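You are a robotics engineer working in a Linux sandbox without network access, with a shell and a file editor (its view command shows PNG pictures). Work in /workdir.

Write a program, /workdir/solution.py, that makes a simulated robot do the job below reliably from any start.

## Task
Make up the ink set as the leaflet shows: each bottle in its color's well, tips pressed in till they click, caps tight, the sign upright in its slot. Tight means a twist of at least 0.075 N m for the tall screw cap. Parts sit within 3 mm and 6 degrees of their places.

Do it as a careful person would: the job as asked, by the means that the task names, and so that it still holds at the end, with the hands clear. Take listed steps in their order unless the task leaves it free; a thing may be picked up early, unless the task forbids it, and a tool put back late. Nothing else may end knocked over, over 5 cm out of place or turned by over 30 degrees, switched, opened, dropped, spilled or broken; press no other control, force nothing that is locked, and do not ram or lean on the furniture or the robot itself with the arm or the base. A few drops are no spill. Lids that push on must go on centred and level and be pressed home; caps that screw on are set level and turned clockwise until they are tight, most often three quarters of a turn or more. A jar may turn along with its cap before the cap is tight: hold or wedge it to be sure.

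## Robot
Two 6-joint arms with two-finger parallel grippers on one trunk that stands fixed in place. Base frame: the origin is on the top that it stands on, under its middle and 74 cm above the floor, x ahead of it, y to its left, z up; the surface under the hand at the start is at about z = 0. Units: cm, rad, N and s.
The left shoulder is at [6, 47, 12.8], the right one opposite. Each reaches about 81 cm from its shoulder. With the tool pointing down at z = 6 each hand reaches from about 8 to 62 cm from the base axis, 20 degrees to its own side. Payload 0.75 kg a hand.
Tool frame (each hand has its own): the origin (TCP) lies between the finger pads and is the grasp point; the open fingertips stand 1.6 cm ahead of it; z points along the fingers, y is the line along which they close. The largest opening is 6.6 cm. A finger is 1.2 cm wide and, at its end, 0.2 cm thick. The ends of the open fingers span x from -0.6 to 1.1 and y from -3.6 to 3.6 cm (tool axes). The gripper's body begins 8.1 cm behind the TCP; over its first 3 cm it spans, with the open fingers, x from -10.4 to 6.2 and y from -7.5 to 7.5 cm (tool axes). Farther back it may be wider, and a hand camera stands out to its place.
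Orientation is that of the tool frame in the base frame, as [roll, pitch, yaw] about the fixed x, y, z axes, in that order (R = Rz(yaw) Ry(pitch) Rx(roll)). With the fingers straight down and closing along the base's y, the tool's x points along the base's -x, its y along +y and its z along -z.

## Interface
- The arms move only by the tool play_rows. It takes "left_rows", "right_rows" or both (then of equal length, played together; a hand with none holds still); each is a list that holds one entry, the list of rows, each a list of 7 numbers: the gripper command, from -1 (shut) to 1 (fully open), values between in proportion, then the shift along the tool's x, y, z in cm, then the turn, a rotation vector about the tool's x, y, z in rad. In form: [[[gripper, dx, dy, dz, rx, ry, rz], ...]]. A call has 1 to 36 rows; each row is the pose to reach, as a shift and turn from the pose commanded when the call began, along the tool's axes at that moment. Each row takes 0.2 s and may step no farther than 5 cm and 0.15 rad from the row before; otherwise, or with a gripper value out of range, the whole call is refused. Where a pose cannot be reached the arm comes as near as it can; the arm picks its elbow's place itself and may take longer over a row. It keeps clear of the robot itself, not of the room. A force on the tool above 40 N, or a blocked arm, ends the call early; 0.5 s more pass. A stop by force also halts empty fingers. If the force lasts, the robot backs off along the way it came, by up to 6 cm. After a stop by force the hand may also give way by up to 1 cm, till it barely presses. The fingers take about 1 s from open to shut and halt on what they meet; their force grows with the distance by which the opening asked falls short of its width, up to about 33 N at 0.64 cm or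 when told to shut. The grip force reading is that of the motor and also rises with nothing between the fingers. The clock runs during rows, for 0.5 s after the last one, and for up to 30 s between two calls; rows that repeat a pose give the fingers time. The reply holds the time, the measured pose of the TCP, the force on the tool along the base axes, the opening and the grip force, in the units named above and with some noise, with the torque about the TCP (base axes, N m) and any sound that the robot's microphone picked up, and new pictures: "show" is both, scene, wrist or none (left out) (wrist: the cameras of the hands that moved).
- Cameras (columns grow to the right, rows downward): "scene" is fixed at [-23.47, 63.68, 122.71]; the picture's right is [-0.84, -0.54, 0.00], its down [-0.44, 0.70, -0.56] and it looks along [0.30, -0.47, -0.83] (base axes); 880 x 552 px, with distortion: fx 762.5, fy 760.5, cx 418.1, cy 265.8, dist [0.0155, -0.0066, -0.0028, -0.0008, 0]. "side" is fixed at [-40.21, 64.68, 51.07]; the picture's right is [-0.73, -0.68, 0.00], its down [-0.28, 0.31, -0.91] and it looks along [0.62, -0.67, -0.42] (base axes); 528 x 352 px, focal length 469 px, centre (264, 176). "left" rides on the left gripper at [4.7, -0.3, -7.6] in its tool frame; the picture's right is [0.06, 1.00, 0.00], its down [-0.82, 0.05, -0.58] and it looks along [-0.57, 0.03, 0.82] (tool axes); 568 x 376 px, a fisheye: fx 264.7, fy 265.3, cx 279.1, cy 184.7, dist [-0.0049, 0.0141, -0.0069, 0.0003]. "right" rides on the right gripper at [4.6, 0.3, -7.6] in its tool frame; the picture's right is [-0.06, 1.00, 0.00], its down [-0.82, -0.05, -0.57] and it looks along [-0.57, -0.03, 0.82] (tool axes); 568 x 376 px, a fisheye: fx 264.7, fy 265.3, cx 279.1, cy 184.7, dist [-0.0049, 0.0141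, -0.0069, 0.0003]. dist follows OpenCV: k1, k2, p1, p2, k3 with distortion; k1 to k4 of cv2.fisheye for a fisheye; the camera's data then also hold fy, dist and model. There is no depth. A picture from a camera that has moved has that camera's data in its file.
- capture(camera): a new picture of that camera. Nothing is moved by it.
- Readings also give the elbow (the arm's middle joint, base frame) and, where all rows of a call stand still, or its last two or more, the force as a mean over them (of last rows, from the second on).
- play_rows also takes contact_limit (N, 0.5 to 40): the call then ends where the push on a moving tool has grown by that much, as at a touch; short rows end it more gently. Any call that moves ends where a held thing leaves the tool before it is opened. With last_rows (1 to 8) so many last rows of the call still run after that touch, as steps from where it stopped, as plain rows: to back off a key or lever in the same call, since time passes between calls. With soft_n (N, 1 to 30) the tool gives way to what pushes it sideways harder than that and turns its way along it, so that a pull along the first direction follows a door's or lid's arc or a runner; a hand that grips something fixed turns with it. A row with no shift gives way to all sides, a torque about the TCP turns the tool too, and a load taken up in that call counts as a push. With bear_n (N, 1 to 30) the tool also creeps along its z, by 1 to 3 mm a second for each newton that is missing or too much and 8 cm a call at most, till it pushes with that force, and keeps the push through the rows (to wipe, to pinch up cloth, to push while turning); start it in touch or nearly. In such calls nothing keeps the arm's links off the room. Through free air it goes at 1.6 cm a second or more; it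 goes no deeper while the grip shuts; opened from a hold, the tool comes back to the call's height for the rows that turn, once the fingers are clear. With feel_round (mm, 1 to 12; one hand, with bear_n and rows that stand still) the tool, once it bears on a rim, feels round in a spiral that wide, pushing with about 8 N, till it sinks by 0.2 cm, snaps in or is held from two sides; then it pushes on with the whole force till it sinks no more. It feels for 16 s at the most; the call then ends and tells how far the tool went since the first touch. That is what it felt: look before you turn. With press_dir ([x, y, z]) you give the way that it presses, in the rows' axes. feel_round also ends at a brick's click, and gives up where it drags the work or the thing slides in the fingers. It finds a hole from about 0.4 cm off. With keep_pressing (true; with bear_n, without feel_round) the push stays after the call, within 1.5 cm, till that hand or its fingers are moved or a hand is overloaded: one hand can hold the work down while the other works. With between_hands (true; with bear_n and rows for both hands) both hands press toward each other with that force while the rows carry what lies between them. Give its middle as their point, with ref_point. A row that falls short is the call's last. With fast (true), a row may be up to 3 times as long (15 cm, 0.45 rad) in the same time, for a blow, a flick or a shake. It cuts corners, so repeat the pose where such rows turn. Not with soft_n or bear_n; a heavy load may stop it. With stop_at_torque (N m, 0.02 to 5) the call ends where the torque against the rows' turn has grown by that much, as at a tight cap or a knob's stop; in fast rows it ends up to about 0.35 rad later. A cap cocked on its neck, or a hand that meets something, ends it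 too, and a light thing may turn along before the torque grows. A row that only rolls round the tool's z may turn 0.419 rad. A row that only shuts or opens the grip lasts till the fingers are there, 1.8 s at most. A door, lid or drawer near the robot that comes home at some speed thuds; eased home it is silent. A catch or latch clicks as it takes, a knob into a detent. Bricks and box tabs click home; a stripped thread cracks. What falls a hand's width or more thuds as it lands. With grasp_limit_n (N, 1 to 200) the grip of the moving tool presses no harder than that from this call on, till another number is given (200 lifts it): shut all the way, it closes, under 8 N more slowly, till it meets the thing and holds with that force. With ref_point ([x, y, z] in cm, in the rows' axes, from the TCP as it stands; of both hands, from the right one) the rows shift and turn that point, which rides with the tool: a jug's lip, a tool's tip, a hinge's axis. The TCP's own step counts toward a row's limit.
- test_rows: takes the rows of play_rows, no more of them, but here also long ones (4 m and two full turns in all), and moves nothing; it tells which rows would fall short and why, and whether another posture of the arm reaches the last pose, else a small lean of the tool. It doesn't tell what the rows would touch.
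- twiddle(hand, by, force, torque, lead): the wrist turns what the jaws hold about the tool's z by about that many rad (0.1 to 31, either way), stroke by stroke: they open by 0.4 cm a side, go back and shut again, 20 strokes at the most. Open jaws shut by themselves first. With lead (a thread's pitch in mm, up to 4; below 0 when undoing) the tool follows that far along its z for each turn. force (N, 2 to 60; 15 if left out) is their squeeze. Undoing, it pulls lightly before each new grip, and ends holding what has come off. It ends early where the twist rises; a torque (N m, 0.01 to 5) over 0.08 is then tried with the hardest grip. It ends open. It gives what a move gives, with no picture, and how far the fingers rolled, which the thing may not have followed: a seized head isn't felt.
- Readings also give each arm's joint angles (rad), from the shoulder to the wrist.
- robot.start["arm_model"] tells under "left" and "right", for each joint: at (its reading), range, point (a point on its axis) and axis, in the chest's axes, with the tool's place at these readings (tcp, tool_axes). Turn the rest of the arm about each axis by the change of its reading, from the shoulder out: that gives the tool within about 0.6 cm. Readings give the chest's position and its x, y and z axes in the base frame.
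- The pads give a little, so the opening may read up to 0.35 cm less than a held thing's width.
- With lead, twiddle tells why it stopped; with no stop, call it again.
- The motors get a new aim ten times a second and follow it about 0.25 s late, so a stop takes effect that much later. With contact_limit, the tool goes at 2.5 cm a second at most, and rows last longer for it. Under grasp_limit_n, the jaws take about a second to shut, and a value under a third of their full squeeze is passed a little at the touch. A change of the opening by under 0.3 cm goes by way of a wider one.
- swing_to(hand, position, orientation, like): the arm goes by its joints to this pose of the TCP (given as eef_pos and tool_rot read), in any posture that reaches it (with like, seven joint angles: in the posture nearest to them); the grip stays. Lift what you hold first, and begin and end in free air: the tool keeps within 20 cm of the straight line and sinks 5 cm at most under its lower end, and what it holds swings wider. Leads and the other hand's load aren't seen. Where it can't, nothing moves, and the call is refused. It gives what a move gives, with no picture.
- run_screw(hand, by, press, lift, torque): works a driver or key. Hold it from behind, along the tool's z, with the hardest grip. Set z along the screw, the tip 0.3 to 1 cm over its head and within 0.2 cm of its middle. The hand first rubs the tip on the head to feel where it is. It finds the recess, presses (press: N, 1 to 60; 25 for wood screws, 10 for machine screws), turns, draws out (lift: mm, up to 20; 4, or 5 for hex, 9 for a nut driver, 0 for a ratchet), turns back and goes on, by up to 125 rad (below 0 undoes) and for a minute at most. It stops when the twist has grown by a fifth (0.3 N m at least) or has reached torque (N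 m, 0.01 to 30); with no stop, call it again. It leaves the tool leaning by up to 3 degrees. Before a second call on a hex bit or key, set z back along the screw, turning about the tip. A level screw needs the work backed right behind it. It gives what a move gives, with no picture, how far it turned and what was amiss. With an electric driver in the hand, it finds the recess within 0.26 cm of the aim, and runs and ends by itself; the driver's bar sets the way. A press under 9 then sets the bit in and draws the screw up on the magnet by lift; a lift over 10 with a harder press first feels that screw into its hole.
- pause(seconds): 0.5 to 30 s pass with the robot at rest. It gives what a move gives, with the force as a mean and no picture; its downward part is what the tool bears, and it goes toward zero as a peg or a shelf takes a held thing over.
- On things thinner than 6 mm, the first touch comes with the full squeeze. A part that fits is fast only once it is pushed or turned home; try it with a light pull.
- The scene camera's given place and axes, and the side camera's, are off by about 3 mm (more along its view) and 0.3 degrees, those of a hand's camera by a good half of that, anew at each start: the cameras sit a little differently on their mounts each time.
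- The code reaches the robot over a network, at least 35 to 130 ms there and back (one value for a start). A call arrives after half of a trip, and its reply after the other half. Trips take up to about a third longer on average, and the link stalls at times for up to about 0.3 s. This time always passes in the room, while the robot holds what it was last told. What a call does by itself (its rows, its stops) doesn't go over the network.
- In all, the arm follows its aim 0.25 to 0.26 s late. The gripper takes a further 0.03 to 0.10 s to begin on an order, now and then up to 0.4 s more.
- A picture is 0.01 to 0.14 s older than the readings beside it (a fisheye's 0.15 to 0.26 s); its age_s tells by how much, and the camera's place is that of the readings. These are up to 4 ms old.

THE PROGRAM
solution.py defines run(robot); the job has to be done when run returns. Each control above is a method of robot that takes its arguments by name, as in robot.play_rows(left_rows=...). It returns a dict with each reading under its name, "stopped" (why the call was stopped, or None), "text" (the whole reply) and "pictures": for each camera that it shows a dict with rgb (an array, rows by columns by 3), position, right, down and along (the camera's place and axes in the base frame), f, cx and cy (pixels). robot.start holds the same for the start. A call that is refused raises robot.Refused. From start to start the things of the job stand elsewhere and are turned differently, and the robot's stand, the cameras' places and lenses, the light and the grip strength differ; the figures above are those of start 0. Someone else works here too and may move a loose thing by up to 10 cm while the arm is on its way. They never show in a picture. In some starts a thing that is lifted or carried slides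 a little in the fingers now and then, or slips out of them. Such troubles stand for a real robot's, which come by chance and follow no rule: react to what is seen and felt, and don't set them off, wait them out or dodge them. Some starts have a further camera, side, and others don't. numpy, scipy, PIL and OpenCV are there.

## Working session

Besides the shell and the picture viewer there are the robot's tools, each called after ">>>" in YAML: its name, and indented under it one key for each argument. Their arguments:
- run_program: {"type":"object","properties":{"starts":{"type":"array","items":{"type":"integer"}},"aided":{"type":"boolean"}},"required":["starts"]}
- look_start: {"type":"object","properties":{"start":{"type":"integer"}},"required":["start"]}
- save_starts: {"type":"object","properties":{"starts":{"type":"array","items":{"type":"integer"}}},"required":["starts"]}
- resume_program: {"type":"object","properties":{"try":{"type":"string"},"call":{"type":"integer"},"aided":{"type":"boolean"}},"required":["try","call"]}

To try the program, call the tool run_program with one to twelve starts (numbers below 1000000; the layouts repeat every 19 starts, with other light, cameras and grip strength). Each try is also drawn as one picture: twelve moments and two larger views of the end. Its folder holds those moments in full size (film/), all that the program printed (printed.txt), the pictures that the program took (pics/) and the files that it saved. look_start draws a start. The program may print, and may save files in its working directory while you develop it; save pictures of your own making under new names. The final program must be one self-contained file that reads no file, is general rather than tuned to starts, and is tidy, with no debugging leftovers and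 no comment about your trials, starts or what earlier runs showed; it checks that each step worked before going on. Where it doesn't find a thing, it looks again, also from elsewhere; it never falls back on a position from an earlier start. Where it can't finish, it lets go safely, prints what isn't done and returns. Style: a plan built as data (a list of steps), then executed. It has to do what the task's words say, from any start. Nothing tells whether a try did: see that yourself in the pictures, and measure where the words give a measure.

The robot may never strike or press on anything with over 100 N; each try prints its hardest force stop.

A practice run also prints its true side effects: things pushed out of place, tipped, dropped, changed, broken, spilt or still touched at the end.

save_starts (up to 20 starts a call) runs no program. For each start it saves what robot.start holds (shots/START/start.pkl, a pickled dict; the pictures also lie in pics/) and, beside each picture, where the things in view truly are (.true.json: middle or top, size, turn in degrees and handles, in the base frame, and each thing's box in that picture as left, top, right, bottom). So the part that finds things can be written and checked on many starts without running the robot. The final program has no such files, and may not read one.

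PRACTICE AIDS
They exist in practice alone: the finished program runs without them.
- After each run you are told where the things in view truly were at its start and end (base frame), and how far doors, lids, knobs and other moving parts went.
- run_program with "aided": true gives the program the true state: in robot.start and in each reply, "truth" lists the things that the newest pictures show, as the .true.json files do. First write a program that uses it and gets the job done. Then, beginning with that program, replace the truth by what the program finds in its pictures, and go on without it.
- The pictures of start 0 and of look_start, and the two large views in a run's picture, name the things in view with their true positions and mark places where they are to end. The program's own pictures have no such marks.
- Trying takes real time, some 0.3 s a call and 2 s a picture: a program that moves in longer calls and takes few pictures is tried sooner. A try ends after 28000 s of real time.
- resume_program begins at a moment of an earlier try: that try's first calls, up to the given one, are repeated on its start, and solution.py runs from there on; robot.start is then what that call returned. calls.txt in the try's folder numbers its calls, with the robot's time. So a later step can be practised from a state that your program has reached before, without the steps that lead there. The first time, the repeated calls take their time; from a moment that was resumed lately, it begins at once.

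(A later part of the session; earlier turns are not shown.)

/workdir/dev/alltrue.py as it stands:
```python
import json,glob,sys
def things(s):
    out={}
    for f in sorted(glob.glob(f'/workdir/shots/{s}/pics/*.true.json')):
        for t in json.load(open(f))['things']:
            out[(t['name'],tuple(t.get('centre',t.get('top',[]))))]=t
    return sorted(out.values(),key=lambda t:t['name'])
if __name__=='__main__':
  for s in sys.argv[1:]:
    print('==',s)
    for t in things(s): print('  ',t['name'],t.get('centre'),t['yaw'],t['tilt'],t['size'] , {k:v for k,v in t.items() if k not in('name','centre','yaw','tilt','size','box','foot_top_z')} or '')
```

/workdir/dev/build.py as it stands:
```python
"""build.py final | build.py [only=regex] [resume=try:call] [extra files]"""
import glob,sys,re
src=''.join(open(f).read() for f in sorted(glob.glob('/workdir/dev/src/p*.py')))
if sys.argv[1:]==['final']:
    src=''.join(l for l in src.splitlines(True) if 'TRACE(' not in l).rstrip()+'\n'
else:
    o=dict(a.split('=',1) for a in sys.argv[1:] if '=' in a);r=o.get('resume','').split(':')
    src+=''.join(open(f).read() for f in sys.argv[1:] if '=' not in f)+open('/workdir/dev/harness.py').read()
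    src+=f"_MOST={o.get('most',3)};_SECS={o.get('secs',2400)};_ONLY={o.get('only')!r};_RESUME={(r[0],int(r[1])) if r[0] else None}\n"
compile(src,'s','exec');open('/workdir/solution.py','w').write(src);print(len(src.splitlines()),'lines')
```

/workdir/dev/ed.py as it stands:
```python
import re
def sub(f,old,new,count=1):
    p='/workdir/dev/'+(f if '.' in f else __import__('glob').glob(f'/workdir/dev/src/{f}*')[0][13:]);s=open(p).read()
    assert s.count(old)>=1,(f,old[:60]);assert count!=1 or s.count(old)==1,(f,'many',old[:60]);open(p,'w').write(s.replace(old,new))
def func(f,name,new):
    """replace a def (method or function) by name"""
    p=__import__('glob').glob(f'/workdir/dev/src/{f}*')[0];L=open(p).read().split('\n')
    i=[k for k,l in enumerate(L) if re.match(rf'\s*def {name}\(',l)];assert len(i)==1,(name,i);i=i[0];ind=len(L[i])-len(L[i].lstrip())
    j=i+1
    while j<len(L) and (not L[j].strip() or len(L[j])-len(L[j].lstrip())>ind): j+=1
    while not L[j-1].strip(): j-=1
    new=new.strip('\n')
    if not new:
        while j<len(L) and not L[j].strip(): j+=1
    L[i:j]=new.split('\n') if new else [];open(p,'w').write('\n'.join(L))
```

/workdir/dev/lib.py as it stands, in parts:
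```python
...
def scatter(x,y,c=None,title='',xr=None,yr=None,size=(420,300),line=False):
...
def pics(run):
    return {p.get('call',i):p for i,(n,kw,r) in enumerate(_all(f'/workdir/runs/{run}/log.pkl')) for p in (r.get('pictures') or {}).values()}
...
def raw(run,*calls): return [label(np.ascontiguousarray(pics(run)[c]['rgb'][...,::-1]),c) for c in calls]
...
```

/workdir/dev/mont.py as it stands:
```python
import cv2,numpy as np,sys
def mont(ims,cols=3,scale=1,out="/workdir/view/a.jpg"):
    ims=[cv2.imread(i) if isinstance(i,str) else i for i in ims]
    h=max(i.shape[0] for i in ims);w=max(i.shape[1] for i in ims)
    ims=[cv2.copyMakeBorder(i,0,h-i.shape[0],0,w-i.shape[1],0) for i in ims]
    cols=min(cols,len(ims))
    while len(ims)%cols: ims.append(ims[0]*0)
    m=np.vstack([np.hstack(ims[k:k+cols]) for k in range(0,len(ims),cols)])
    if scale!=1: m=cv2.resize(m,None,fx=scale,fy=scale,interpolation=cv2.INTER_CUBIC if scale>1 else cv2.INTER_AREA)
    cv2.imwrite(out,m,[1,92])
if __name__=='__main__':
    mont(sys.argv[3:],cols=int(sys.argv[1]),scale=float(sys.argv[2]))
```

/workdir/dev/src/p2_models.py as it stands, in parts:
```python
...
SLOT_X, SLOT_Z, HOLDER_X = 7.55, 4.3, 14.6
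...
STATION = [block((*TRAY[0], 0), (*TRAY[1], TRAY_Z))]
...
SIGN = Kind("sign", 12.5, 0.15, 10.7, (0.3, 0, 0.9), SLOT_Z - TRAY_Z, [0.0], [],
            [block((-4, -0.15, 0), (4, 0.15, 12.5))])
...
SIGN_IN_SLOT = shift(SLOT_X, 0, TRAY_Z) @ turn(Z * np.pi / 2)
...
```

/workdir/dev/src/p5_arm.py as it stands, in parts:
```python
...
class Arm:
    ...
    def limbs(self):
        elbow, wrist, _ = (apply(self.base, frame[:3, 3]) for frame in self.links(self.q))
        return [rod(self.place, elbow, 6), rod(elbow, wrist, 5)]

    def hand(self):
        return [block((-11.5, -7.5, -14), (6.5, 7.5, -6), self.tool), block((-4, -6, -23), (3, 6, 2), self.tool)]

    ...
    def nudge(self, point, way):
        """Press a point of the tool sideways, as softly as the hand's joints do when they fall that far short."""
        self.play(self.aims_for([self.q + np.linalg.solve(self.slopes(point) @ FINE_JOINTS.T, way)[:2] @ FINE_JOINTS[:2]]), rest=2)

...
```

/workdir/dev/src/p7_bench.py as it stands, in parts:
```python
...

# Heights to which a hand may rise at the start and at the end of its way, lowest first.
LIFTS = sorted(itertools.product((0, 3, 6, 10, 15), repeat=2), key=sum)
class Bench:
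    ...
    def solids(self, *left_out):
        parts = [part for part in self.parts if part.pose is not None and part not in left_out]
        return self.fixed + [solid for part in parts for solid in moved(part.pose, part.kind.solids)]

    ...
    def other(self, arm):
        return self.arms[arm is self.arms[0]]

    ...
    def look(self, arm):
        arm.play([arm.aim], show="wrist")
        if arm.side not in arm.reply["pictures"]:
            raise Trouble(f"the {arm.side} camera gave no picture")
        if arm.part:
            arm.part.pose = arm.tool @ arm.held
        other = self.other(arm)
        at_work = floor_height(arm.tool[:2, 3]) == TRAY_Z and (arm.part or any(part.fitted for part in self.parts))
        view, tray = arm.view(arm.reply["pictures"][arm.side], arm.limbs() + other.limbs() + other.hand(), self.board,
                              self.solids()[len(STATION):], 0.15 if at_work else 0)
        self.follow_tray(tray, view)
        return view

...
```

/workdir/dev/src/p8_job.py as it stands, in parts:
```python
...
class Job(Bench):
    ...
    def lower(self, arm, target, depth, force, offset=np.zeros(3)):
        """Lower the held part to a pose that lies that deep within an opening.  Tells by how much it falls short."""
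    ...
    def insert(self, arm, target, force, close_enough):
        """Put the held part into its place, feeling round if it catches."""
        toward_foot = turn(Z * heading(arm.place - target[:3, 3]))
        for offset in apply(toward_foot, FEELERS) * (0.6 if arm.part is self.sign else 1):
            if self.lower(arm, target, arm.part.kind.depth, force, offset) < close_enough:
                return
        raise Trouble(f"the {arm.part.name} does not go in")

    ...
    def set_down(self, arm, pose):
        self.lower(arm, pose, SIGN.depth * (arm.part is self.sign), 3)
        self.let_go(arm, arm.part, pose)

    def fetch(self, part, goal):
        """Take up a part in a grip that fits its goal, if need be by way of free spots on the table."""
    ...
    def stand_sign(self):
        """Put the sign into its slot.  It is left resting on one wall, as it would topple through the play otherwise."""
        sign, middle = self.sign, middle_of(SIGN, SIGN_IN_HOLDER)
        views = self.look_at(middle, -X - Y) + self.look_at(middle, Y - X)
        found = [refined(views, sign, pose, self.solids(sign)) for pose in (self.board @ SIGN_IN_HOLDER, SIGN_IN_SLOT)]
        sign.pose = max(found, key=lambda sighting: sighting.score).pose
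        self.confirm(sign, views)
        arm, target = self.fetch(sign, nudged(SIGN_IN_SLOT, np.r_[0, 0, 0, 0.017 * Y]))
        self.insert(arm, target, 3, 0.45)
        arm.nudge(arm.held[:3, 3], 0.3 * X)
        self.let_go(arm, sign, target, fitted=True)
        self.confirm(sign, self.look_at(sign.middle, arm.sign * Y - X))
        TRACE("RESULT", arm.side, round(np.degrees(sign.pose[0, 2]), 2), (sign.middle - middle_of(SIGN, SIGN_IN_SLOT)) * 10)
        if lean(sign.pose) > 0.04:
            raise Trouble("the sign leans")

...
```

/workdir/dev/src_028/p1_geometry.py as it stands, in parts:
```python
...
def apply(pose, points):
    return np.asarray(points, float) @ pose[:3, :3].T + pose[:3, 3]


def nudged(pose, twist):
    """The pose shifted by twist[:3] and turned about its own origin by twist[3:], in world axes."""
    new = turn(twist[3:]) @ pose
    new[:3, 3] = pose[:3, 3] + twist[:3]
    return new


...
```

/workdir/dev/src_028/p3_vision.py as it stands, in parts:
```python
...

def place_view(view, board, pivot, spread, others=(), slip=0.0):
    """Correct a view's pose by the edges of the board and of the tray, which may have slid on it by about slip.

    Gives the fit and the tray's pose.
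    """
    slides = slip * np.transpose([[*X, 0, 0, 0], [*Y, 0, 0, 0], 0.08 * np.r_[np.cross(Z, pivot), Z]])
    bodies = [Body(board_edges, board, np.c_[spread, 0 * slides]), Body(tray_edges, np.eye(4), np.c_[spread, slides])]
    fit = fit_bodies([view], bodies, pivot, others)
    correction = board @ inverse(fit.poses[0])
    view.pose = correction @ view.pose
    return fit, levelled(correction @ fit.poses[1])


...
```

```bash
cd /workdir/dev; cat x_sign.py; grep -n "tray\|RESULT\|PICK\|LOWERED\| view" /workdir/runs/034_start106/trace.txt | cut -c1-170 | sed -n 1,75p; python -c "
from lib import *
print(sorted(pics('034_start106'))[:80])"
```

```text
_ss=Job.stand_sign;_nu=Arm.nudge
def _stand(self):
    for k in range(7):
        try: _ss(self)
        except Trouble as t: TRACE('RESULT',t)
def _nudge(s,point,way):
    a=s.tool@shift(*point);_nu(s,point,way);TRACE('RESULT nudge',twist_between(a,s.tool@shift(*point))*np.repeat([10,57],3))
Job.stand_sign=_stand;Arm.nudge=_nudge
6:[803 1361s]   view right 65 0.88 [-0.02  0.01  0.01  0.06  0.04  0.01] [-0.02  0.01  0.01  0.07  0.04  0.01]
11:[806 1372s]   view left 58 0.79 [-0.03 -0.02  0.02 -0.06  0.02 -0.04] [-0.03 -0.01  0.02 -0.07  0.02 -0.05]
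13:[806 1372s] PICK sign left tilt -7 cost 2.15 [14.11 -0.01  7.4 ] U -> [7.55 0.   3.22] U
16:[808 1378s]   view left 99 0.61 [-0.03 -0.    0.01  0.01  0.06  0.02] [-0.02 -0.01  0.    0.02  0.06  0.02]
19:[810 1381s]   view left 80 0.53 [-0.02  0.    0.02  0.05  0.05  0.03] [-0.01 -0.01  0.02  0.06  0.05  0.03]
29:[815 1387s]   view left 82 0.4 [-0.01  0.   -0.02  0.02 -0.01 -0.  ] [-0.01 -0.   -0.02  0.02 -0.01  0.  ]
30:[815 1387s]   tray [1.15 0.62] sum [ 0.56 -0.04] 0.11
41:[817 1400s]   view right 150 0.67 [0.01 0.03 0.01 0.05 0.01 0.03] [0.03 0.03 0.01 0.06 0.01 0.02]
47:[820 1407s]   view left 74 0.43 [ 0.    0.01 -0.02  0.02 -0.03 -0.01] [-0.    0.   -0.02  0.03 -0.03 -0.01]
48:[820 1407s]   tray [0.08 0.13] sum [0.64 0.09] 0.17
53:[822 1415s]   view right 125 0.6 [ 0.01  0.04  0.02  0.04 -0.    0.07] [ 0.02  0.04  0.02  0.05 -0.    0.07]
83:[837 1434s] LOWERED sign [-0.01  0.02  0.  ] [-0.15 -0.24  0.37  0.57  0.7  -0.08]
84:[839 1436s] RESULT nudge [ 1.8  -0.97  0.05 -0.22 -0.37 -0.1 ]
90:[844 1450s]   view right 65 0.78 [-0.01  0.01  0.01  0.07  0.02  0.01] [-0.    0.01  0.01  0.07  0.03  0.01]
91:[844 1450s]   tray [-0.48 -0.42] sum [ 0.15 -0.33] 0.18
93:[844 1450s] RESULT left 3.42 [ 3.89 -0.2  -0.42]
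94:[844 1450s] RESULT the sign leans
97:[846 1453s]   view right 128 0.75 [-0.02 -0.01 -0.03 -0.02  0.04  0.03] [-0.02 -0.01 -0.02 -0.02  0.04  0.03]
102:[849 1461s]   view left 113 0.69 [ 0.02  0.03  0.03 -0.05 -0.1   0.05] [ 0.01  0.05  0.02 -0.05 -0.11  0.06]
104:[849 1461s] PICK sign left tilt -7 cost 2.14 [7.92 0.02 9.45] U -> [7.55 0.   3.22] U
107:[851 1469s]   view left 112 0.56 [-0.    0.02 -0.01  0.06 -0.02 -0.  ] [-0.01  0.01 -0.02  0.07 -0.03 -0.  ]
108:[851 1469s]   tray [0.61 0.25] sum [ 0.77 -0.07] -0.15
111:[853 1471s]   view left 92 0.61 [ 0.    0.02 -0.    0.08 -0.03  0.01] [-0.    0.01 -0.01  0.09 -0.04  0.01]
112:[853 1471s]   tray [0.13 0.16] sum [0.9  0.09] -0.28
126:[860 1479s]   view left 83 0.45 [-0.01  0.01 -0.02  0.04  0.02 -0.02] [-0.01  0.01 -0.02  0.04  0.02 -0.02]
127:[860 1479s]   tray [-0.24 -0.17] sum [ 0.66 -0.09] 0.09
138:[862 1490s]   view right 148 0.67 [ 0.    0.02  0.01  0.04 -0.    0.03] [ 0.01  0.01  0.01  0.04 -0.    0.03]
144:[865 1498s]   view left 77 0.44 [-0.01  0.01 -0.01  0.04  0.   -0.01] [-0.01  0.   -0.02  0.04  0.   -0.01]
145:[865 1498s]   tray [-0.16  0.2 ] sum [0.5  0.11] 0.11
150:[867 1506s]   view right 116 0.61 [ 0.    0.01  0.01  0.02 -0.    0.  ] [ 0.    0.01  0.01  0.02 -0.    0.  ]
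170:[877 1520s] LOWERED sign [-0.01  0.02  0.  ] [-0.36  0.07  0.83  0.54  0.38 -0.34]
171:[879 1522s] RESULT nudge [ 1.67 -0.75 -0.08  0.01 -0.51 -0.11]
177:[884 1535s]   view right 62 0.76 [-0.    0.01  0.01  0.08  0.02 -0.  ] [-0.    0.01  0.    0.09  0.02 -0.  ]
178:[884 1535s]   tray [-0.26 -0.3 ] sum [ 0.23 -0.18] 0.26
180:[884 1535s] RESULT left 2.23 [ 2.64 -0.34 -0.39]
183:[886 1539s]   view right 129 0.77 [-0.    0.01 -0.01  0.02  0.01  0.01] [-0.    0.   -0.01  0.03  0.01  0.01]
188:[889 1547s]   view left 119 0.72 [ 0.04  0.04  0.03 -0.06 -0.14  0.09] [ 0.02  0.05  0.02 -0.06 -0.15  0.1 ]
190:[889 1547s] PICK sign left tilt 0 cost 2.12 [7.79 0.12 9.45] U -> [7.55 0.   3.22] U
193:[891 1554s]   view left 101 0.48 [-0.01  0.01 -0.    0.06 -0.01  0.02] [-0.01  0.01 -0.01  0.06 -0.02  0.02]
194:[891 1554s]   tray [0.33 0.15] sum [ 0.56 -0.03] -0.13
197:[893 1557s]   view left 88 0.56 [-0.    0.   -0.    0.02 -0.01  0.02] [-0.    0.   -0.    0.02 -0.01  0.02]
198:[893 1557s]   tray [0.3  0.07] sum [0.86 0.04] -0.42
214:[901 1566s]   view left 85 0.43 [-0.   -0.01 -0.03 -0.03 -0.02  0.01] [-0.01 -0.01 -0.02 -0.03 -0.02  0.01]
215:[901 1566s]   tray [-0.08  1.68] sum [0.79 1.72] -0.04
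224:[903 1579s]   view right 133 0.52 [-0.01  0.1   0.02  0.07  0.03  0.15] [0.   0.09 0.02 0.07 0.03 0.16]
230:[906 1587s]   view left 66 0.36 [ 0.01 -0.01 -0.01 -0.02 -0.03  0.01] [ 0.   -0.01 -0.01 -0.02 -0.03  0.01]
231:[906 1587s]   tray [-0.03  1.87] sum [0.78 3.59] 0.27
236:[908 1594s]   view right 73 0.38 [ 0.   -0.01  0.01 -0.01  0.03 -0.03] [ 0.01 -0.01  0.01 -0.01  0.03 -0.02]
252:[915 1606s] LOWERED sign [-0.01  0.02  0.  ] [-0.92  0.99 11.38  0.51  0.14 -0.04]
254:[918 1609s]   view left 70 0.4 [-0.01  0.01 -0.    0.03  0.01 -0.02] [-0.01  0.   -0.01  0.03  0.01 -0.02]
255:[918 1609s]   tray [0.32 0.18] sum [1.13 3.75] 0.76
260:[920 1616s]   view right 71 0.37 [ 0.    0.    0.01  0.04  0.01 -0.01] [ 0.   -0.    0.01  0.05  0.02 -0.01]
274:[926 1627s] LOWERED sign [-0.01  0.01  0.  ] [-0.   -0.35 12.04 -0.02 -0.02 -0.44]
276:[929 1630s]   view left 75 0.42 [-0.02 -0.01 -0.01 -0.01  0.03  0.03] [-0.01 -0.01 -0.01 -0.    0.03  0.03]
277:[929 1630s]   tray [-0.11  1.58] sum [1.   5.34] 0.56
282:[931 1637s]   view right 70 0.37 [ 0.   -0.01  0.01  0.   -0.01 -0.01] [ 0.   -0.    0.01  0.   -0.01 -0.01]
298:[938 1648s] LOWERED sign [-0.    0.03  0.  ] [-0.06  0.35 11.56  0.17  0.1   0.34]
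300:[941 1651s]   view left 63 0.37 [-0.    0.    0.    0.02  0.    0.02] [ 0.   -0.    0.    0.03  0.    0.02]
301:[941 1651s]   tray [-0.25  0.41] sum [0.73 5.75] 0.31
306:[943 1658s]   view right 68 0.37 [-0.    0.    0.01  0.03  0.01  0.01] [ 0.   -0.    0.01  0.04  0.01  0.02]
336:[957 1678s] LOWERED sign [-0.03  0.02  0.  ] [-0.23  0.41 11.6   0.38 -0.2   0.04]
338:[960 1681s]   view left 66 0.4 [-0.    0.    0.    0.01  0.01  0.  ] [-0.   -0.   -0.    0.01  0.01  0.  ]
339:[960 1681s]   tray [-0.21  0.27] sum [0.5  6.03] 0.14
344:[962 1689s]   view right 69 0.36 [-0.01 -0.    0.    0.02  0.02  0.  ] [-0.01 -0.    0.    0.02  0.02  0.  ]
367:[972 1704s] LOWERED sign [ 0.01 -0.    0.  ] [ 0.88 -0.93 11.53 -0.17  0.13  0.28]
369:[975 1707s]   view left 69 0.37 [-0.    0.02 -0.01  0.05 -0.02  0.01] [-0.    0.01 -0.01  0.05 -0.02  0.01]
370:[975 1707s]   tray [ 0.8  -1.31] sum [1.26 4.73] -0.26
375:[977 1715s]   view right 71 0.36 [ 0.02 -0.02  0.02  0.02 -0.03 -0.09] [ 0.02 -0.01  0.02  0.03 -0.03 -0.1 ]
389:[983 1725s] LOWERED sign [-0.01  0.06  0.  ] [-0.7   0.59 11.37  0.05 -0.43 -0.12]
391:[986 1728s]   view left 76 0.44 [-0.01 -0.   -0.02 -0.01  0.01  0.  ] [-0.01 -0.   -0.02 -0.    0.01 -0.  ]
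392:[986 1728s]   tray [-0.44  0.73] sum [0.86 5.45] 0.11
397:[988 1736s]   view right 69 0.36 [ 0.01 -0.01  0.01  0.02  0.01 -0.03] [ 0.01 -0.    0.01  0.02  0.02 -0.03]
423:[1000 1753s] LOWERED sign [-0.04 -0.01  0.  ] [ 0.25 -0.28 10.63  0.42  0.3  -0.42]
425:[1003 1756s]   view left 67 0.42 [ 0.    0.   -0.    0.01 -0.01 -0.01] [ 0.   -0.   -0.01  0.01 -0.01 -0.01]
426:[1003 1756s]   tray [-0.35  0.49] sum [0.51 5.94] 0.13
[803, 806, 808, 810, 815, 817, 820, 822, 844, 846, 849, 851, 853, 860, 862, 865, 867, 884, 886, 889, 891, 893, 901, 903, 906, 908, 918, 920, 929, 931, 941, 943, 960, 962, 975, 977, 986, 988, 1003, 1005, 1014, 1016, 1029, 1031, 1047, 1049, 1059, 1061, 1073, 1075, 1093, 1095, 1113, 1115, 1118, 1120, 1122, 1125, 1127, 1129, 1132, 1134, 1136, 1139]
```

```bash
cd /workdir/dev; python -c "
from lib import *
mont(raw('034_start106',901,906,903,908),2)"
```

```text
(no output)
```

View /workdir/view/a.jpg

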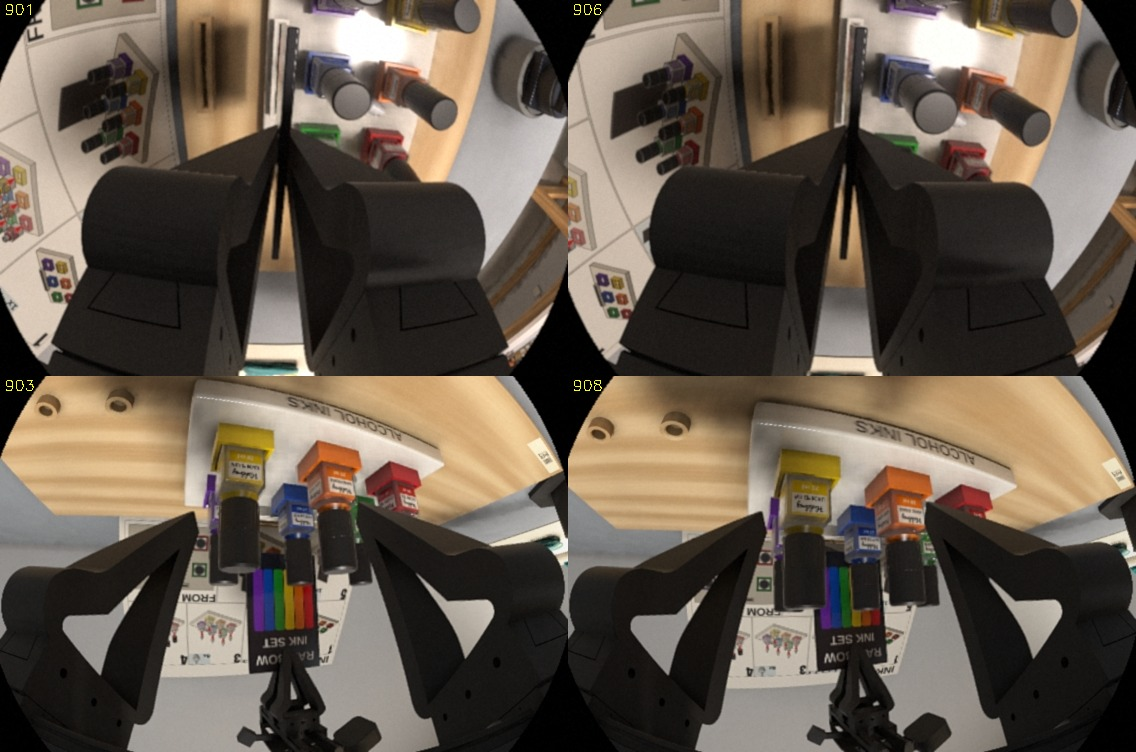

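```bash
cd /workdir/dev; cat > t27.py <<'E'
from lib import *
import re
ims=[]
for d in sorted(glob.glob('/workdir/runs/'+sys.argv[1]+'*')):
    R=[]
    for l in open(d+'/trace.txt'):
        m=re.match(r'\[(\d+) \S+\]\s+tray \[(.*?)\] sum \[(.*?)\] (\S+)',l)
        if m: R.append([int(m[1]),*map(float,m[3].split()),float(m[4])])
    R=np.array(R)
    if len(R): ims.append(scatter(np.tile(R[:,0],3),R[:,1:].T.ravel(),np.repeat([0,1,2],len(R)),d.split('/')[-1]+' x blue y red yaw green',yr=(-5,5)))
mont(ims,3)
E
python t27.py 029
```

```text
(no output)
```

View /workdir/view/a.jpg

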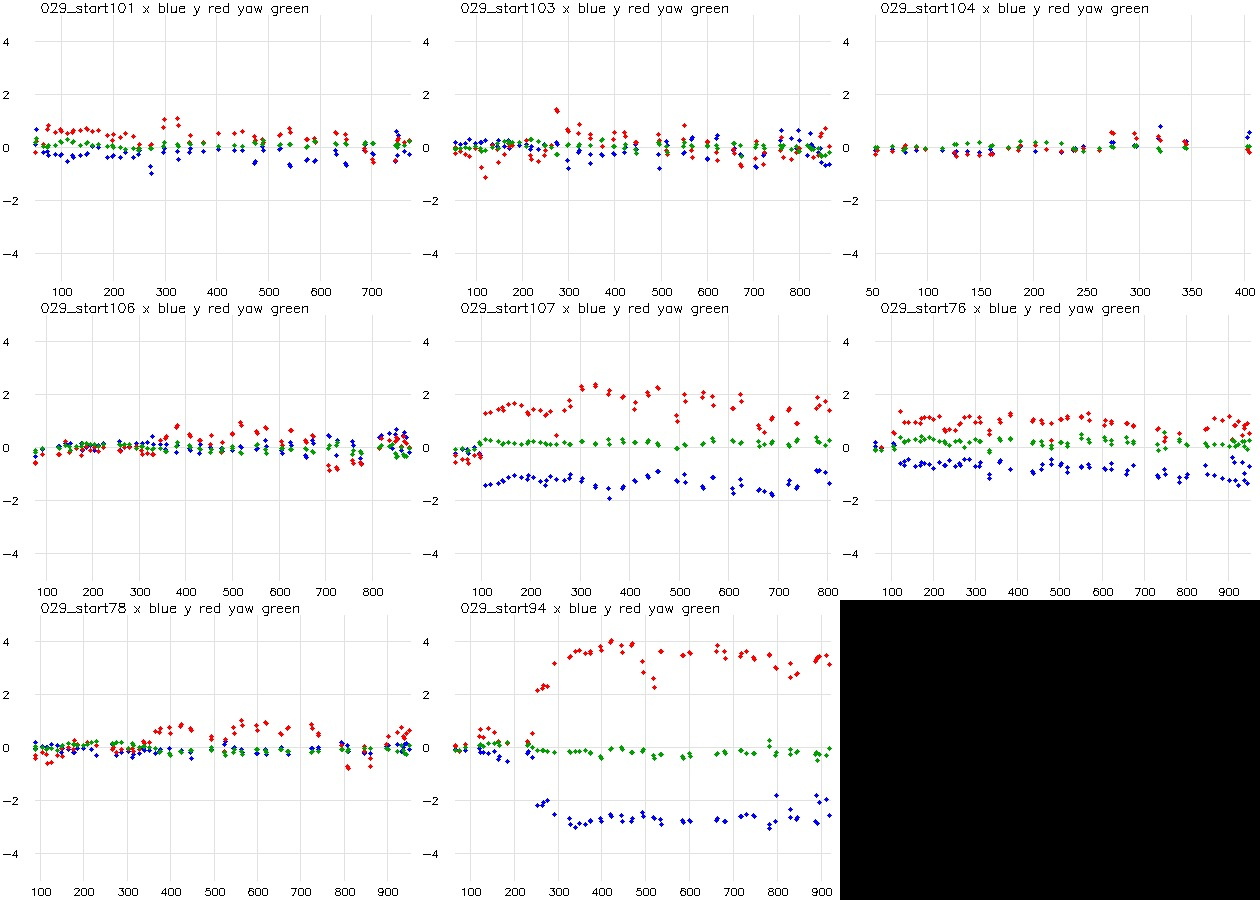

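```bash
cd /workdir/dev; cat > e22.py <<'E'
from ed import *
sub('p3','''def place_view(view, board, pivot, spread, others=(), slip=0.0):
    """Correct a view's pose by the edges of the board and of the tray, which may have slid on it by about slip.
''','''def place_view(view, board, pivot, spread, others=(), slip=0.0):
    """Correct a view's pose by the edges of the board and of the tray, which may have slid by slip (x, y, turn).
''')
sub('p3','''0.08 * np.r_[np.cross(Z, pivot), Z]])''','''[*np.cross(Z, pivot), *Z]])''')
sub('p7','''        view, tray = arm.view(arm.reply["pictures"][arm.side], arm.limbs() + other.limbs() + other.hand(), self.board,
                              self.solids()[len(STATION):], 0.15 if at_work else 0)
''','''        slip = TRAY_SLIP * (X if arm.part is self.sign else 1)  # over the slot, neither end of the tray is in sight
        view, tray = arm.view(arm.reply["pictures"][arm.side], arm.limbs() + other.limbs() + other.hand(), self.board,
                              self.solids()[len(STATION):], slip if at_work else 0)
''')
sub('p7','''# Heights to which a hand may rise''','''# How far the tray may slide and turn on the board between two looks.
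TRAY_SLIP = np.array([0.15, 0.15, 0.012])

# Heights to which a hand may rise''')
sub('p8','''        self.lower(arm, pose, SIGN.depth * (arm.part is self.sign), 3)
        self.let_go''','''        if arm.part is self.sign:
            self.insert(arm, pose, 3, 0.45)
        else:
            self.lower(arm, pose, 0, 3)
        self.let_go''')
sub('p8','''        arm, target = self.fetch(sign, nudged(SIGN_IN_SLOT, np.r_[0, 0, 0, 0.017 * Y]))
        self.insert(arm, target, 3, 0.45)
        arm.nudge(arm.held[:3, 3], 0.3 * X)
''','''        arm, target = self.fetch(sign, nudged(SIGN_IN_SLOT, np.r_[0, 0, 0, -0.008 * Y]))
        self.insert(arm, target, 3, 0.45)
        arm.nudge(SIGN.pad, X * (SLOT_X + 0.3 - apply(arm.tool, SIGN.pad)[0]))
''')
E
python e22.py; python build.py resume=029_start106:800 only=sign x_sign.py; cat src/p4_finding.py
```

```text
1913 lines
# ---------------------------------------------------------------------------------------------
# Finding parts
# ---------------------------------------------------------------------------------------------

def relative_change(inside, outside):
    return (inside - outside) / (np.maximum(inside, outside).mean(-1, keepdims=True) + 25)


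def cap_contrast(inside, outside):
    return np.clip(-relative_change(inside, outside).mean(-1) / 0.45, 0, 1) * is_dark(inside) * is_plain(inside)


def tip_contrast(inside, outside):
    change = relative_change(inside, outside)
    return np.clip(np.maximum(change.mean(-1) / 0.15, (change[..., 2] - change[..., 0]) / 0.2), 0, 1) * is_white(inside)


def bottle_contrast(colour):
    def contrast(inside, outside):
        hue, saturation, _ = to_hsv(inside)
        inked = (np.abs(wrapped(hue - colour.hue, 360)) < colour.width) * np.clip(saturation / 0.2 - 1.2, 0, 1)
        return np.clip(np.linalg.norm(relative_change(inside, outside), axis=-1) / 0.3, 0, 1) * inked
    return contrast


def is_white(rgb):
    return is_pale(rgb) & (rgb[..., 2] > 0.82 * rgb[..., 0])


def is_plain(rgb):
    return np.ptp(rgb, axis=-1) < 12 + 0.3 * rgb.max(-1)


class Part:
    """One thing of the set: how it looks, and where it is while that is known."""

    def __init__(self, name, kind, edges, contrast, sure):
        self.name, self.kind, self.edges, self.contrast, self.sure = name, kind, edges, contrast, sure
        self.pose = self.lost_at = None
        self.fitted, self.turned = False, 0.0

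    @property
    def middle(self):
        return middle_of(self.kind, self.pose)


def blob_scores(views, part, cells, others):
    """For each spot, how well something of the part's size and colour, with edges all round, stands out there."""
    points = np.c_[cells, floor_height(cells) + part.kind.radius + 0.3]
    totals, weights = np.zeros((2, len(cells))), np.full(len(cells), 4.0)
    for view in views:
        seen = np.flatnonzero(view.scale(points) > 4)
        seen = seen[view.sees(points[seen], view.blockers(others))]
        pixels, scale = view.project(points[seen])[:, None], view.scale(points[seen])
        spokes = part.kind.radius * scale[:, None, None] * circle(1, 0, 12)[:, :2]
        inside = sample(view.image, pixels + 0.4 * spokes[:, ::2]).mean(1, keepdims=True)
        contrast = part.contrast(inside, sample(view.image, pixels + 1.8 * spokes))
        grain = sample(view.grain, pixels + spokes)
        totals[0, seen] += scale * np.sort(np.minimum(contrast[:, :6], contrast[:, 6:]))[:, :4].mean(1)
        totals[1, seen] += scale * (np.linalg.norm(grain, axis=-1).mean(1) - np.linalg.norm(grain.mean(1), axis=-1))
        weights[seen] += scale
    return (totals / weights).prod(0)


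def outline_scores(views, model, pose, offsets, others):
    """How well a model's outline shows with the pose shifted by each offset, and how much of it is in sight."""
    total, weight = np.zeros(len(offsets)), 0.0
    for view in views:
        outlines, blockers = model(apply(inverse(pose), view.eye)), view.blockers(others)
        worth = min(view.scale(pose[:3, 3]), 20) / sum(len(edges.points) for edges in outlines)
        for edges in outlines:
            points, normals = apply(pose, edges.points), edges.normals @ pose[:3, :3].T
            seen = view.sees(points, blockers)
            points, normals = points[seen], normals[seen]
            outward = unit(view.project(points + 0.01 * normals) - view.project(points))
            doubled = np.c_[outward[:, 0] ** 2 - outward[:, 1] ** 2, 2 * outward.prod(1)]
            pixels = view.project(points + offsets[:, None])
            match = (sample(view.grain, pixels) * doubled).sum(-1)
            total += worth * np.where(edges.inside(sample(view.image, pixels - 2 * outward)), match, 0).sum(1)
            weight += worth * len(points)
    return total / (weight + 2), weight


def flat_grid(reach_x, reach_y, step):
    return np.array(list(itertools.product(*(np.arange(-reach, reach + step / 2, step) for reach in (reach_x, reach_y, 0)))))


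Sighting = namedtuple("Sighting", "pose score weight")


def middle_of(kind, pose):
    return apply(pose, Z * kind.height / 2)


def best_near(views, part, pose, pivot, turns, offsets, others, toll=0.2):
    """The best of a pose's shifted and then turned variants.  The farther off one is, the better it has to fit."""
    choices = []
    for vector in turns:
        swing = shift(*pivot) @ turn(vector) @ shift(*-pivot)
        scores = outline_scores(views, part.edges, swing @ pose, offsets @ swing[:3, :3].T, others)[0]
        scores -= toll * np.hypot(np.linalg.norm(offsets, axis=1), 4 * np.linalg.norm(vector))
        choices.append((scores.max(), swing @ shift(*offsets[scores.argmax()]) @ pose))
    return max(choices, key=lambda choice: choice[0])[1]


def fitted(views, part, guess, pivot, spread, others):
    pose = fit_bodies(views, [Body(part.edges, guess, spread)], pivot, others).poses[0]
    scores, weight = outline_scores(views, part.edges, pose, np.zeros((1, 3)), others)
    return Sighting(pose, scores[0], weight)


def open_at_foot(views, pose, others):
    """How much speaks for a cap being open at this pose's foot, as an open end is much darker than its rim."""
    evidence = 0.0
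    for view, (z, outward) in itertools.product(views, ((0, -1), (CAP.height, 1))):
        end, rim = (apply(pose, circle(radius, z, 12)) for radius in (0.4, 1.05))
        if outward * unit(view.eye - end[0]) @ pose[:3, 2] > 0.33 and view.sees(end, view.blockers(others)).all():
            inside, around = (np.median(sample(view.image, view.project(points))) + 1 for points in (end, rim))
            trust = min(around / 10, 1) * np.clip(view.scale(end[0]) / 6 - 1.3, 0, 1)
            evidence += outward * trust * np.clip((inside / around - 0.65) / 0.3, -1, 1)
    return evidence


def refined(views, part, pose, others, doubt=0.3):
    """Fit a part that rests within about this distance of a pose."""
    if part.kind is SIGN:
        pivot, spread = pose[:3, 3], [0.08, 0.1, 0.03, 0.003, 0.015, 0.012]
        turns, offsets = np.outer(np.arange(-0.14, 0.15, 0.02), Y), flat_grid(0, 0.3, 0.1)
    else:
        pivot, spread = middle_of(part.kind, pose), [0.06, 0.06, 0.03, 0, 0, 0.04]
        yaws = [0] if is_upright(pose) and part.kind is not BOTTLE else np.linspace(-0.4, 0.4, 5) * doubt
        turns, offsets = np.outer(yaws, Z), flat_grid(doubt, doubt, 0.06)
    guess = best_near(views, part, pose, pivot, turns, offsets, others)
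    return fitted(views, part, guess, pivot, np.diag(spread), others)


def fit_in_hand(views, part, pose, tool, others, swivel=0.006):
    """Fit a part that the tool holds about at this pose."""
    spread = np.kron(np.eye(2), tool[:3, :3]) * [0.07, 0.015, 0.07, 0.002, swivel, 0.002]
    return fitted(views, part, pose, apply(tool, part.kind.pad), spread, others)


def slid_in_hand(views, part, pose, tool, others):
    """Fit a held part that may have slid and turned between the pads."""
    turns = np.outer(np.linspace(-1.4, 1.4, 15) / part.kind.height, tool[:3, 1])
    offsets = flat_grid(0.8, 0.8, 0.08)[:, :2] @ tool[:3, [0, 2]].T
    guess = best_near(views, part, pose, apply(tool, part.kind.pad), turns, offsets, others)
    return fit_in_hand(views, part, guess, tool, others, swivel=0.02)


def examine(views, part, spot, others):
    """The resting pose near a spot in which the part fits the pictures best."""
    kind, found = part.kind, []
    point = np.array([*spot, floor_height(spot) + kind.radius])
    views = [view for view in views if view.sees(point[None], view.blockers(others))[0]]
    views = sorted(views, key=lambda view: -view.scale(point))[:5]
    ways = [(standing(*spot), 4 if kind is BOTTLE else 1, kind.radius),
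            (lying(kind, *spot, 0), 8 if kind is CAP else 16, kind.height / 2)]
    for (pose, count, reach), level in itertools.product(ways, np.unique(floor_height(point + circle(1.2, 0)))):
        guess = best_near(views[:3], part, raised(pose, level - floor_height(spot)), point, np.outer(ANY_TURN[:count], Z),
                          flat_grid(reach + 0.3, kind.radius, kind.radius / 5), others, toll=0)
        found.append(refined(views, part, guess, others))
    best = max(found, key=lambda sighting: sighting.score)
    if kind is CAP and open_at_foot(views, best.pose, others) < 0:
        return best._replace(pose=best.pose @ shift(z=CAP.height) @ turn(X * np.pi))
    return best


def peaks(scores, cells, apart, least):
    scores = scores.copy()
    while scores.max(initial=0) > least:
        best = cells[scores.argmax()]
        yield best, scores.max()
        scores[np.linalg.norm(cells - best, axis=1) < apart] = 0


def clear_of(solids, cells, margin):
    points = np.c_[cells, floor_height(cells) + 0.4]
    return cells[np.all([Obstacles([solid]).distances(points)[0] > margin for solid in solids], axis=0)]


def sightings(views, part, cells, others, count):
    """The likeliest resting poses of a part on these cells, best first, scored by outline and blob together."""
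    cells, found = clear_of(others, cells, 0.7 * part.kind.radius), []
    for spot, blob in itertools.islice(peaks(blob_scores(views, part, cells, others), cells, 2.5, 0.02), count):
        sighting = examine(views, part, spot, others)
        found.append(sighting._replace(score=sighting.score + blob / 2))
    return sorted(found, key=lambda sighting: -sighting.score)
```

>>> resume_program:
  try: "029_start106"
  call: 800
  aided: true

```text
start 106: the program ran to its end; ended at 2362 s after 528 calls; force stops 0; side effects: none; picture: runs/035_start106/film.png
truly, at the start (base frame, cm): square red bottle middle [2.1, 21.5, 1.4], turned -108.0 degrees; square orange bottle middle [21.1, 36.4, 4.3], turned -81.0 degrees; square yellow bottle middle [12.2, 30.4, 4.3], turned 164.0 degrees; square green bottle middle [40.2, 39.8, 3.1], turned -64.0 degrees; square blue bottle middle [39.1, 18.6, 4.3], turned 144.0 degrees; square purple bottle middle [41.5, 31.6, 4.3], turned 94.0 degrees; rainbow sign middle [38.7, 5.0, 7.5], turned -90.0 degrees; dropper tip middle [7.2, -29.1, 1.6], turned 152.0 degrees; tall screw cap middle [35.3, -16.7, 3.3], turned 57.0 degrees; dropper tip middle [14.9, 12.6, 2.8], turned 1.0 degrees; tall screw cap middle [27.2, -32.5, 2.1], turned 149.0 degrees; dropper tip middle [39.9, -17.7, 2.8], turned 55.0 degrees; tall screw cap middle [6.4, -24.7, 2.1], turned -57.0 degrees; dropper tip middle [34.0, -29.3, 1.6], turned 144.0 degrees; tall screw cap middle [10.5, -18.0, 3.3], turned -118.0 degrees; dropper tip middle [40.4, -10.0, 2.8], turned -135.0 degrees
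truly, at the end (base frame, cm): square red bottle middle [21.0, 11.9, 6.3], turned 89.0 degrees; square orange bottle middle [21.0, 4.9, 6.3], turned -90.0 degrees; square yellow bottle middle [21.0, -2.1, 6.3], turned 178.0 degrees; square green bottle middle [27.8, 11.9, 6.3], turned 178.0 degrees; square blue bottle middle [27.8, 4.9, 6.3], turned 179.0 degrees; square purple bottle middle [27.8, -2.1, 6.3], turned -1.0 degrees; rainbow sign middle [32.0, 4.9, 9.5], turned -90.0 degrees; tall screw cap middle [27.8, 11.9, 10.3], turned 122.0 degrees; tall screw cap middle [21.0, -2.1, 10.3], turned 176.0 degrees; dropper tip middle [23.3, 7.4, 4.0], turned 68.0 degrees; tall screw cap middle [27.8, 4.9, 10.3], turned 51.0 degrees; tall screw cap middle [21.0, 11.9, 10.3], turned -74.0 degrees; tall screw cap middle [21.0, 4.9, 10.3], turned -15.0 degrees; tall screw cap middle [27.8, -2.1, 10.3], turned -82.0 degrees
real 1485 cpu 92 calls 1328
```

```bash
cd /workdir/dev; grep "RESULT\|PICK\|LOWERED" /workdir/runs/035_start106/trace.txt | cut -c1-130; ls /workdir/runs/029_start106; cat harness.py | head -120
```

```text
[806 1372s] PICK sign left tilt -7 cost 2.16 [14.11 -0.01  7.4 ] U -> [7.55 0.   3.22] U
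[834 1425s] LOWERED sign [-0.01  0.02  0.  ] [-1.34  0.41  0.88  0.61  0.72 -0.03]
[836 1427s] RESULT nudge [ 1.34 -0.47  0.12  0.09 -0.56 -0.06]
[841 1440s] RESULT left 0.26 [ 0.48  0.04 -0.39]
[846 1452s] PICK sign left tilt -7 cost 2.12 [7.6  0.01 9.46] U -> [7.55 0.   3.22] U
[870 1508s] LOWERED sign [-0.01  0.02  0.  ] [-0.77  0.28  9.25 -0.21  0.39  0.26]
[884 1533s] LOWERED sign [-0.01  0.01  0.  ] [-0.21 -0.1   6.56  0.87  0.03 -0.14]
[896 1555s] LOWERED sign [-0.    0.03  0.  ] [-0.66  0.62  6.12  0.21  0.44 -0.14]
[909 1581s] LOWERED sign [-0.03  0.02  0.  ] [-1.19  0.29  6.4   0.96  0.21 -0.32]
[922 1604s] LOWERED sign [ 0.01 -0.    0.  ] [-0.02  0.46  6.19  0.31  0.19 -0.2 ]
[937 1630s] LOWERED sign [-0.01  0.06  0.  ] [-0.96  1.18  7.32  0.77  0.4   0.22]
[956 1656s] LOWERED sign [-0.04 -0.01  0.  ] [ 0.86 -0.31 17.13 -0.72 -0.28  0.37]
[976 1682s] LOWERED sign [0.04 0.02 0.  ] [ 2.66  0.56 15.97  0.16 -0.12  0.08]
[996 1710s] LOWERED sign [-0.06  0.06  0.  ] [ 1.84  1.72 13.83  0.02 -0.01  0.27]
[1014 1741s] LOWERED sign [-0.   -0.04  0.  ] [ 0.01 -0.1  13.74  0.57 -0.19 -0.06]
[1028 1762s] LOWERED sign [0.03 0.08 0.  ] [ 1.05  0.49 13.2  -0.36  0.02  0.15]
[1048 1794s] LOWERED sign [-0.09 -0.    0.  ] [-0.33 -0.17 14.14  0.1  -0.06 -0.15]
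[1064 1816s] LOWERED sign [ 0.06 -0.02  0.  ] [ 0.78  0.05 11.73 -0.96  0.14 -0.17]
[1079 1841s] LOWERED sign [-0.05  0.11  0.  ] [-0.99  0.9   2.52  0.79  0.45 -0.09]
[1081 1843s] RESULT nudge [ 1.58 -0.04  0.44  0.02 -0.45 -0.02]
[1086 1856s] RESULT left -0.07 [ 0.18  0.2  -0.23]
[1091 1868s] PICK sign left tilt -7 cost 2.12 [7.59 0.01 9.46] U -> [7.55 0.   3.22] U
[1117 1925s] LOWERED sign [-0.01  0.02  0.  ] [-1.21  0.6   7.37 -0.07  0.36 -0.21]
[1129 1947s] LOWERED sign [-0.01  0.01  0.  ] [ 0.2   0.21  9.47  0.65 -0.11 -0.12]
[1146 1974s] LOWERED sign [-0.    0.03  0.  ] [-1.03  0.93  0.97  0.53  0.53 -0.04]
[1148 1976s] RESULT nudge [ 1.5  -0.33  0.11  0.23 -0.84 -0.12]
[1153 1989s] RESULT left 0.24 [ 0.47  0.37 -0.36]
[1158 2001s] PICK sign left tilt -7 cost 2.12 [7.58 0.01 9.47] U -> [7.55 0.   3.22] U
[1184 2059s] LOWERED sign [-0.01  0.02  0.  ] [-0.53  0.28  1.25  0.7   0.16 -0.41]
[1186 2061s] RESULT nudge [ 1.62 -0.56  0.32 -0.16 -0.53  0.04]
[1191 2075s] RESULT left 1.95 [ 2.43  0.47 -0.33]
[1196 2086s] PICK sign left tilt 0 cost 2.13 [7.77 0.1  9.46] U -> [7.55 0.   3.22] U
[1227 2150s] LOWERED sign [-0.01  0.02  0.  ] [-0.49  0.43  9.39  0.04 -0.25 -0.39]
[1242 2172s] LOWERED sign [-0.01  0.01  0.  ] [0.35 0.34 0.6  0.79 0.74 0.65]
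[1244 2174s] RESULT nudge [ 1.18 -0.04 -0.19  0.02 -0.39 -0.13]
[1249 2187s] RESULT left 1.84 [ 2.25  0.25 -0.36]
[1254 2199s] PICK sign left tilt -7 cost 2.14 [7.75 0.01 9.45] U -> [7.55 0.   3.22] U
[1279 2259s] LOWERED sign [-0.01  0.02  0.  ] [-0.1   0.76  3.08  0.26  0.4   0.01]
[1281 2261s] RESULT nudge [ 1.62 -0.63 -0.47 -0.04 -0.52 -0.11]
[1286 2274s] RESULT left 1.98 [ 2.28  0.02 -0.34]
[1291 2286s] PICK sign left tilt 0 cost 2.13 [7.77 0.12 9.45] U -> [7.55 0.   3.22] U
[1320 2341s] LOWERED sign [-0.01  0.02  0.  ] [-0.59 -0.1   1.18  0.72  0.28 -0.12]
[1322 2343s] RESULT nudge [ 1.1  -0.15  0.04  0.07 -0.51 -0.12]
[1327 2356s] RESULT left 0.35 [ 0.65 -0.19 -0.37]
calls.txt
film
film.png
keep.pkl
log.pkl
pics
printed.txt
solution.py
states.pkl
trace.txt


# ---- development harness ----
import pickle as _pk, time as _time, os as _os, re as _re, json as _json, glob as _glob, copy as _copy, traceback as _tb
np.set_printoptions(precision=2,suppress=True,linewidth=200)
cv2.setNumThreads(1)
class _Rec:
    def __init__(s,r):
        s._r=r;s.start=r.start;s.n=0;s.t=0;s.troubles=0;s.truth=[];s.hard={};s.f=open('log.pkl','wb');_pk.dump(('start',{},r.start),s.f)
    def __getattr__(s,name):
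        a=getattr(s._r,name)
        if name=='Refused': return a
        def call(**kw):
            try: o=a(**kw)
            except Exception as e:
                s.n+=1;_pk.dump((name,kw,{'refused':str(e)}),s.f);s.f.flush();TRACE('REFUSED',name,e);raise
            s.n+=1;s.t=o.get('t',s.t);o['wall']=_time.time()
            for p in (o.get('pictures') or {}).values(): p['call']=s.n
            _pk.dump((name,kw,o),s.f);s.f.flush()
            if o.get('pictures'): s.truth=o.get('truth') or []
            odd={k:v for k,v in o.items() if v and k not in('text','t','wall','pictures','truth','taken','stops so far') and not k.startswith('stopped in') and not k.startswith(('left_','right_','chest')) and 'joints allow' not in k}
            for k in [k for k in odd if 'hardest' in k]:
                if s.hard.get(k)==odd[k]: del odd[k]
                else: s.hard[k]=odd[k];print('PRESS',s.n,k,odd[k])
            if odd: TRACE('  !',name,odd)
            return o
        return call
_rec=None;_tf=None;_OFF=None
def TRACE(*a):
    print(f'[{_rec.n} {_rec.t:.0f}s]' if _rec else '',*a,file=_tf,flush=True)
    if a[0]=='TROUBLE': _rec.troubles+=1
    if a[0] in('STEP','search') and (_rec.troubles>=_MOST or _time.time()-_T0>_SECS): raise _Abort
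class _Abort(Exception): pass
_T0=_time.time()
def ERROR(part,pose):
    m=middle_of(part.kind,pose);c=[t for t in _rec.truth if part.name in t['name']]
    if not c: return ''
    t=min(c,key=lambda t:np.linalg.norm(t['centre']-_OFF-m));e=m-(t['centre']-_OFF)
    return f"err{np.round(e*10,1)} tilt {np.degrees(lean(pose)):.0f}/{t['tilt']}" if np.linalg.norm(e)<3 else 'err?'
_vi=View.__init__
def _init(s,picture,pose,balance,solids=()): _vi(s,picture,pose,balance,solids);s.call=picture.get('call');s.balance=balance
View.__init__=_init
def KEEP(tag,part,views,before,after,extra):
    plain=lambda S:[tuple(x) for x in S]
    with open('keep.pkl','ab') as f:
        _pk.dump((tag,_rec.n,part.name,[(v.call,v.pose,v.balance,np.packbits(v.free>0),plain(v.solids)) for v in views],before,after,plain(extra) if isinstance(extra,list) else extra,
                  [(t['centre']-_OFF,t['yaw'],t['tilt']) for t in _rec.truth if part.name in t['name']]),f)
    return ''
def CHECKPOINT(job,step):
    st=dict(n=_rec.n,goal=step.goal,base=job.base,more=dict(board=job.board),fixed=[tuple(x) for x in job.fixed],
        arms=[{k:v for k,v in a.__dict__.items() if k not in('robot','reply','part')} for a in job.arms],
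        parts=[{k:v for k,v in p.__dict__.items() if k not in('kind','edges','contrast','sure')} for p in job.parts],on={k:job.parts.index(p) for k,p in job.on_bottle.items()})
    with open('states.pkl','ab') as f: _pk.dump(st,f)
    return f'cpu {_time.process_time():.0f}'
def _all(f):
    f=open(f,'rb')
    while True:
        try: yield _pk.load(f)
        except Exception: return
_run=run
def run(robot):
    global _rec,_tf,_OFF
    _tf=open('trace.txt','w');_rec=_Rec(robot);t=_time.time()
    s=int(_re.search(r'start(\d+)',_os.getcwd()).group(1))%19
    _OFF=np.array([29.4+[0,5,-5,5,5,5,5,-5,5,0,0,-5,5,-5,-5,5,0,-5,0][s],[0,-5,5,5,-5,5,5,0,0,0,5,5,5,5,5,0,5,5,0][s],0])
    try:
        if not(_RESUME or _ONLY): return _run(_rec)
        plan=make_plan()
        if _RESUME:
            d=_glob.glob(f'/workdir/runs/{_RESUME[0]}')[0];now=_rec.start;_rec.start=next(_all(d+'/log.pkl'))[2]
            if 'arm_model' not in _rec.start: _rec.start=_pk.load(open(d+'/first.pkl','rb'))
            _pk.dump(_rec.start,open('first.pkl','wb'))
        job=Job(_rec)
        if _RESUME:
            st=[x for x in _all(d+'/states.pkl') if x['n']==_RESUME[1]][0];_rec.n=st['n']
            job.base=st['base'];job.__dict__.update(st.get('more',{}));job.fixed=[Solid(*x) for x in st['fixed']];job.on_bottle={k:job.parts[i] for k,i in st['on'].items()}
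            for a,x in zip(job.arms,st['arms']): a.__dict__.update(x);'left_opening' in now and a.note(now)
            for p,x in zip(job.parts,st['parts']): p.__dict__.update(x)
            plan=plan[[x.goal for x in plan].index(st['goal']):]
        for step in plan:
            if not _ONLY or _re.search(_ONLY+'|tray found|surveyed|hands',step.goal):
                carry_out(job,step) or print('Not done:',step.goal)
    except _Abort: print('ABORTED')
    except Exception: TRACE(_tb.format_exc());print(_tb.format_exc()[-900:])
    finally: print('real',round(_time.time()-t),'cpu',round(_time.process_time()),'calls',_rec.n)
```

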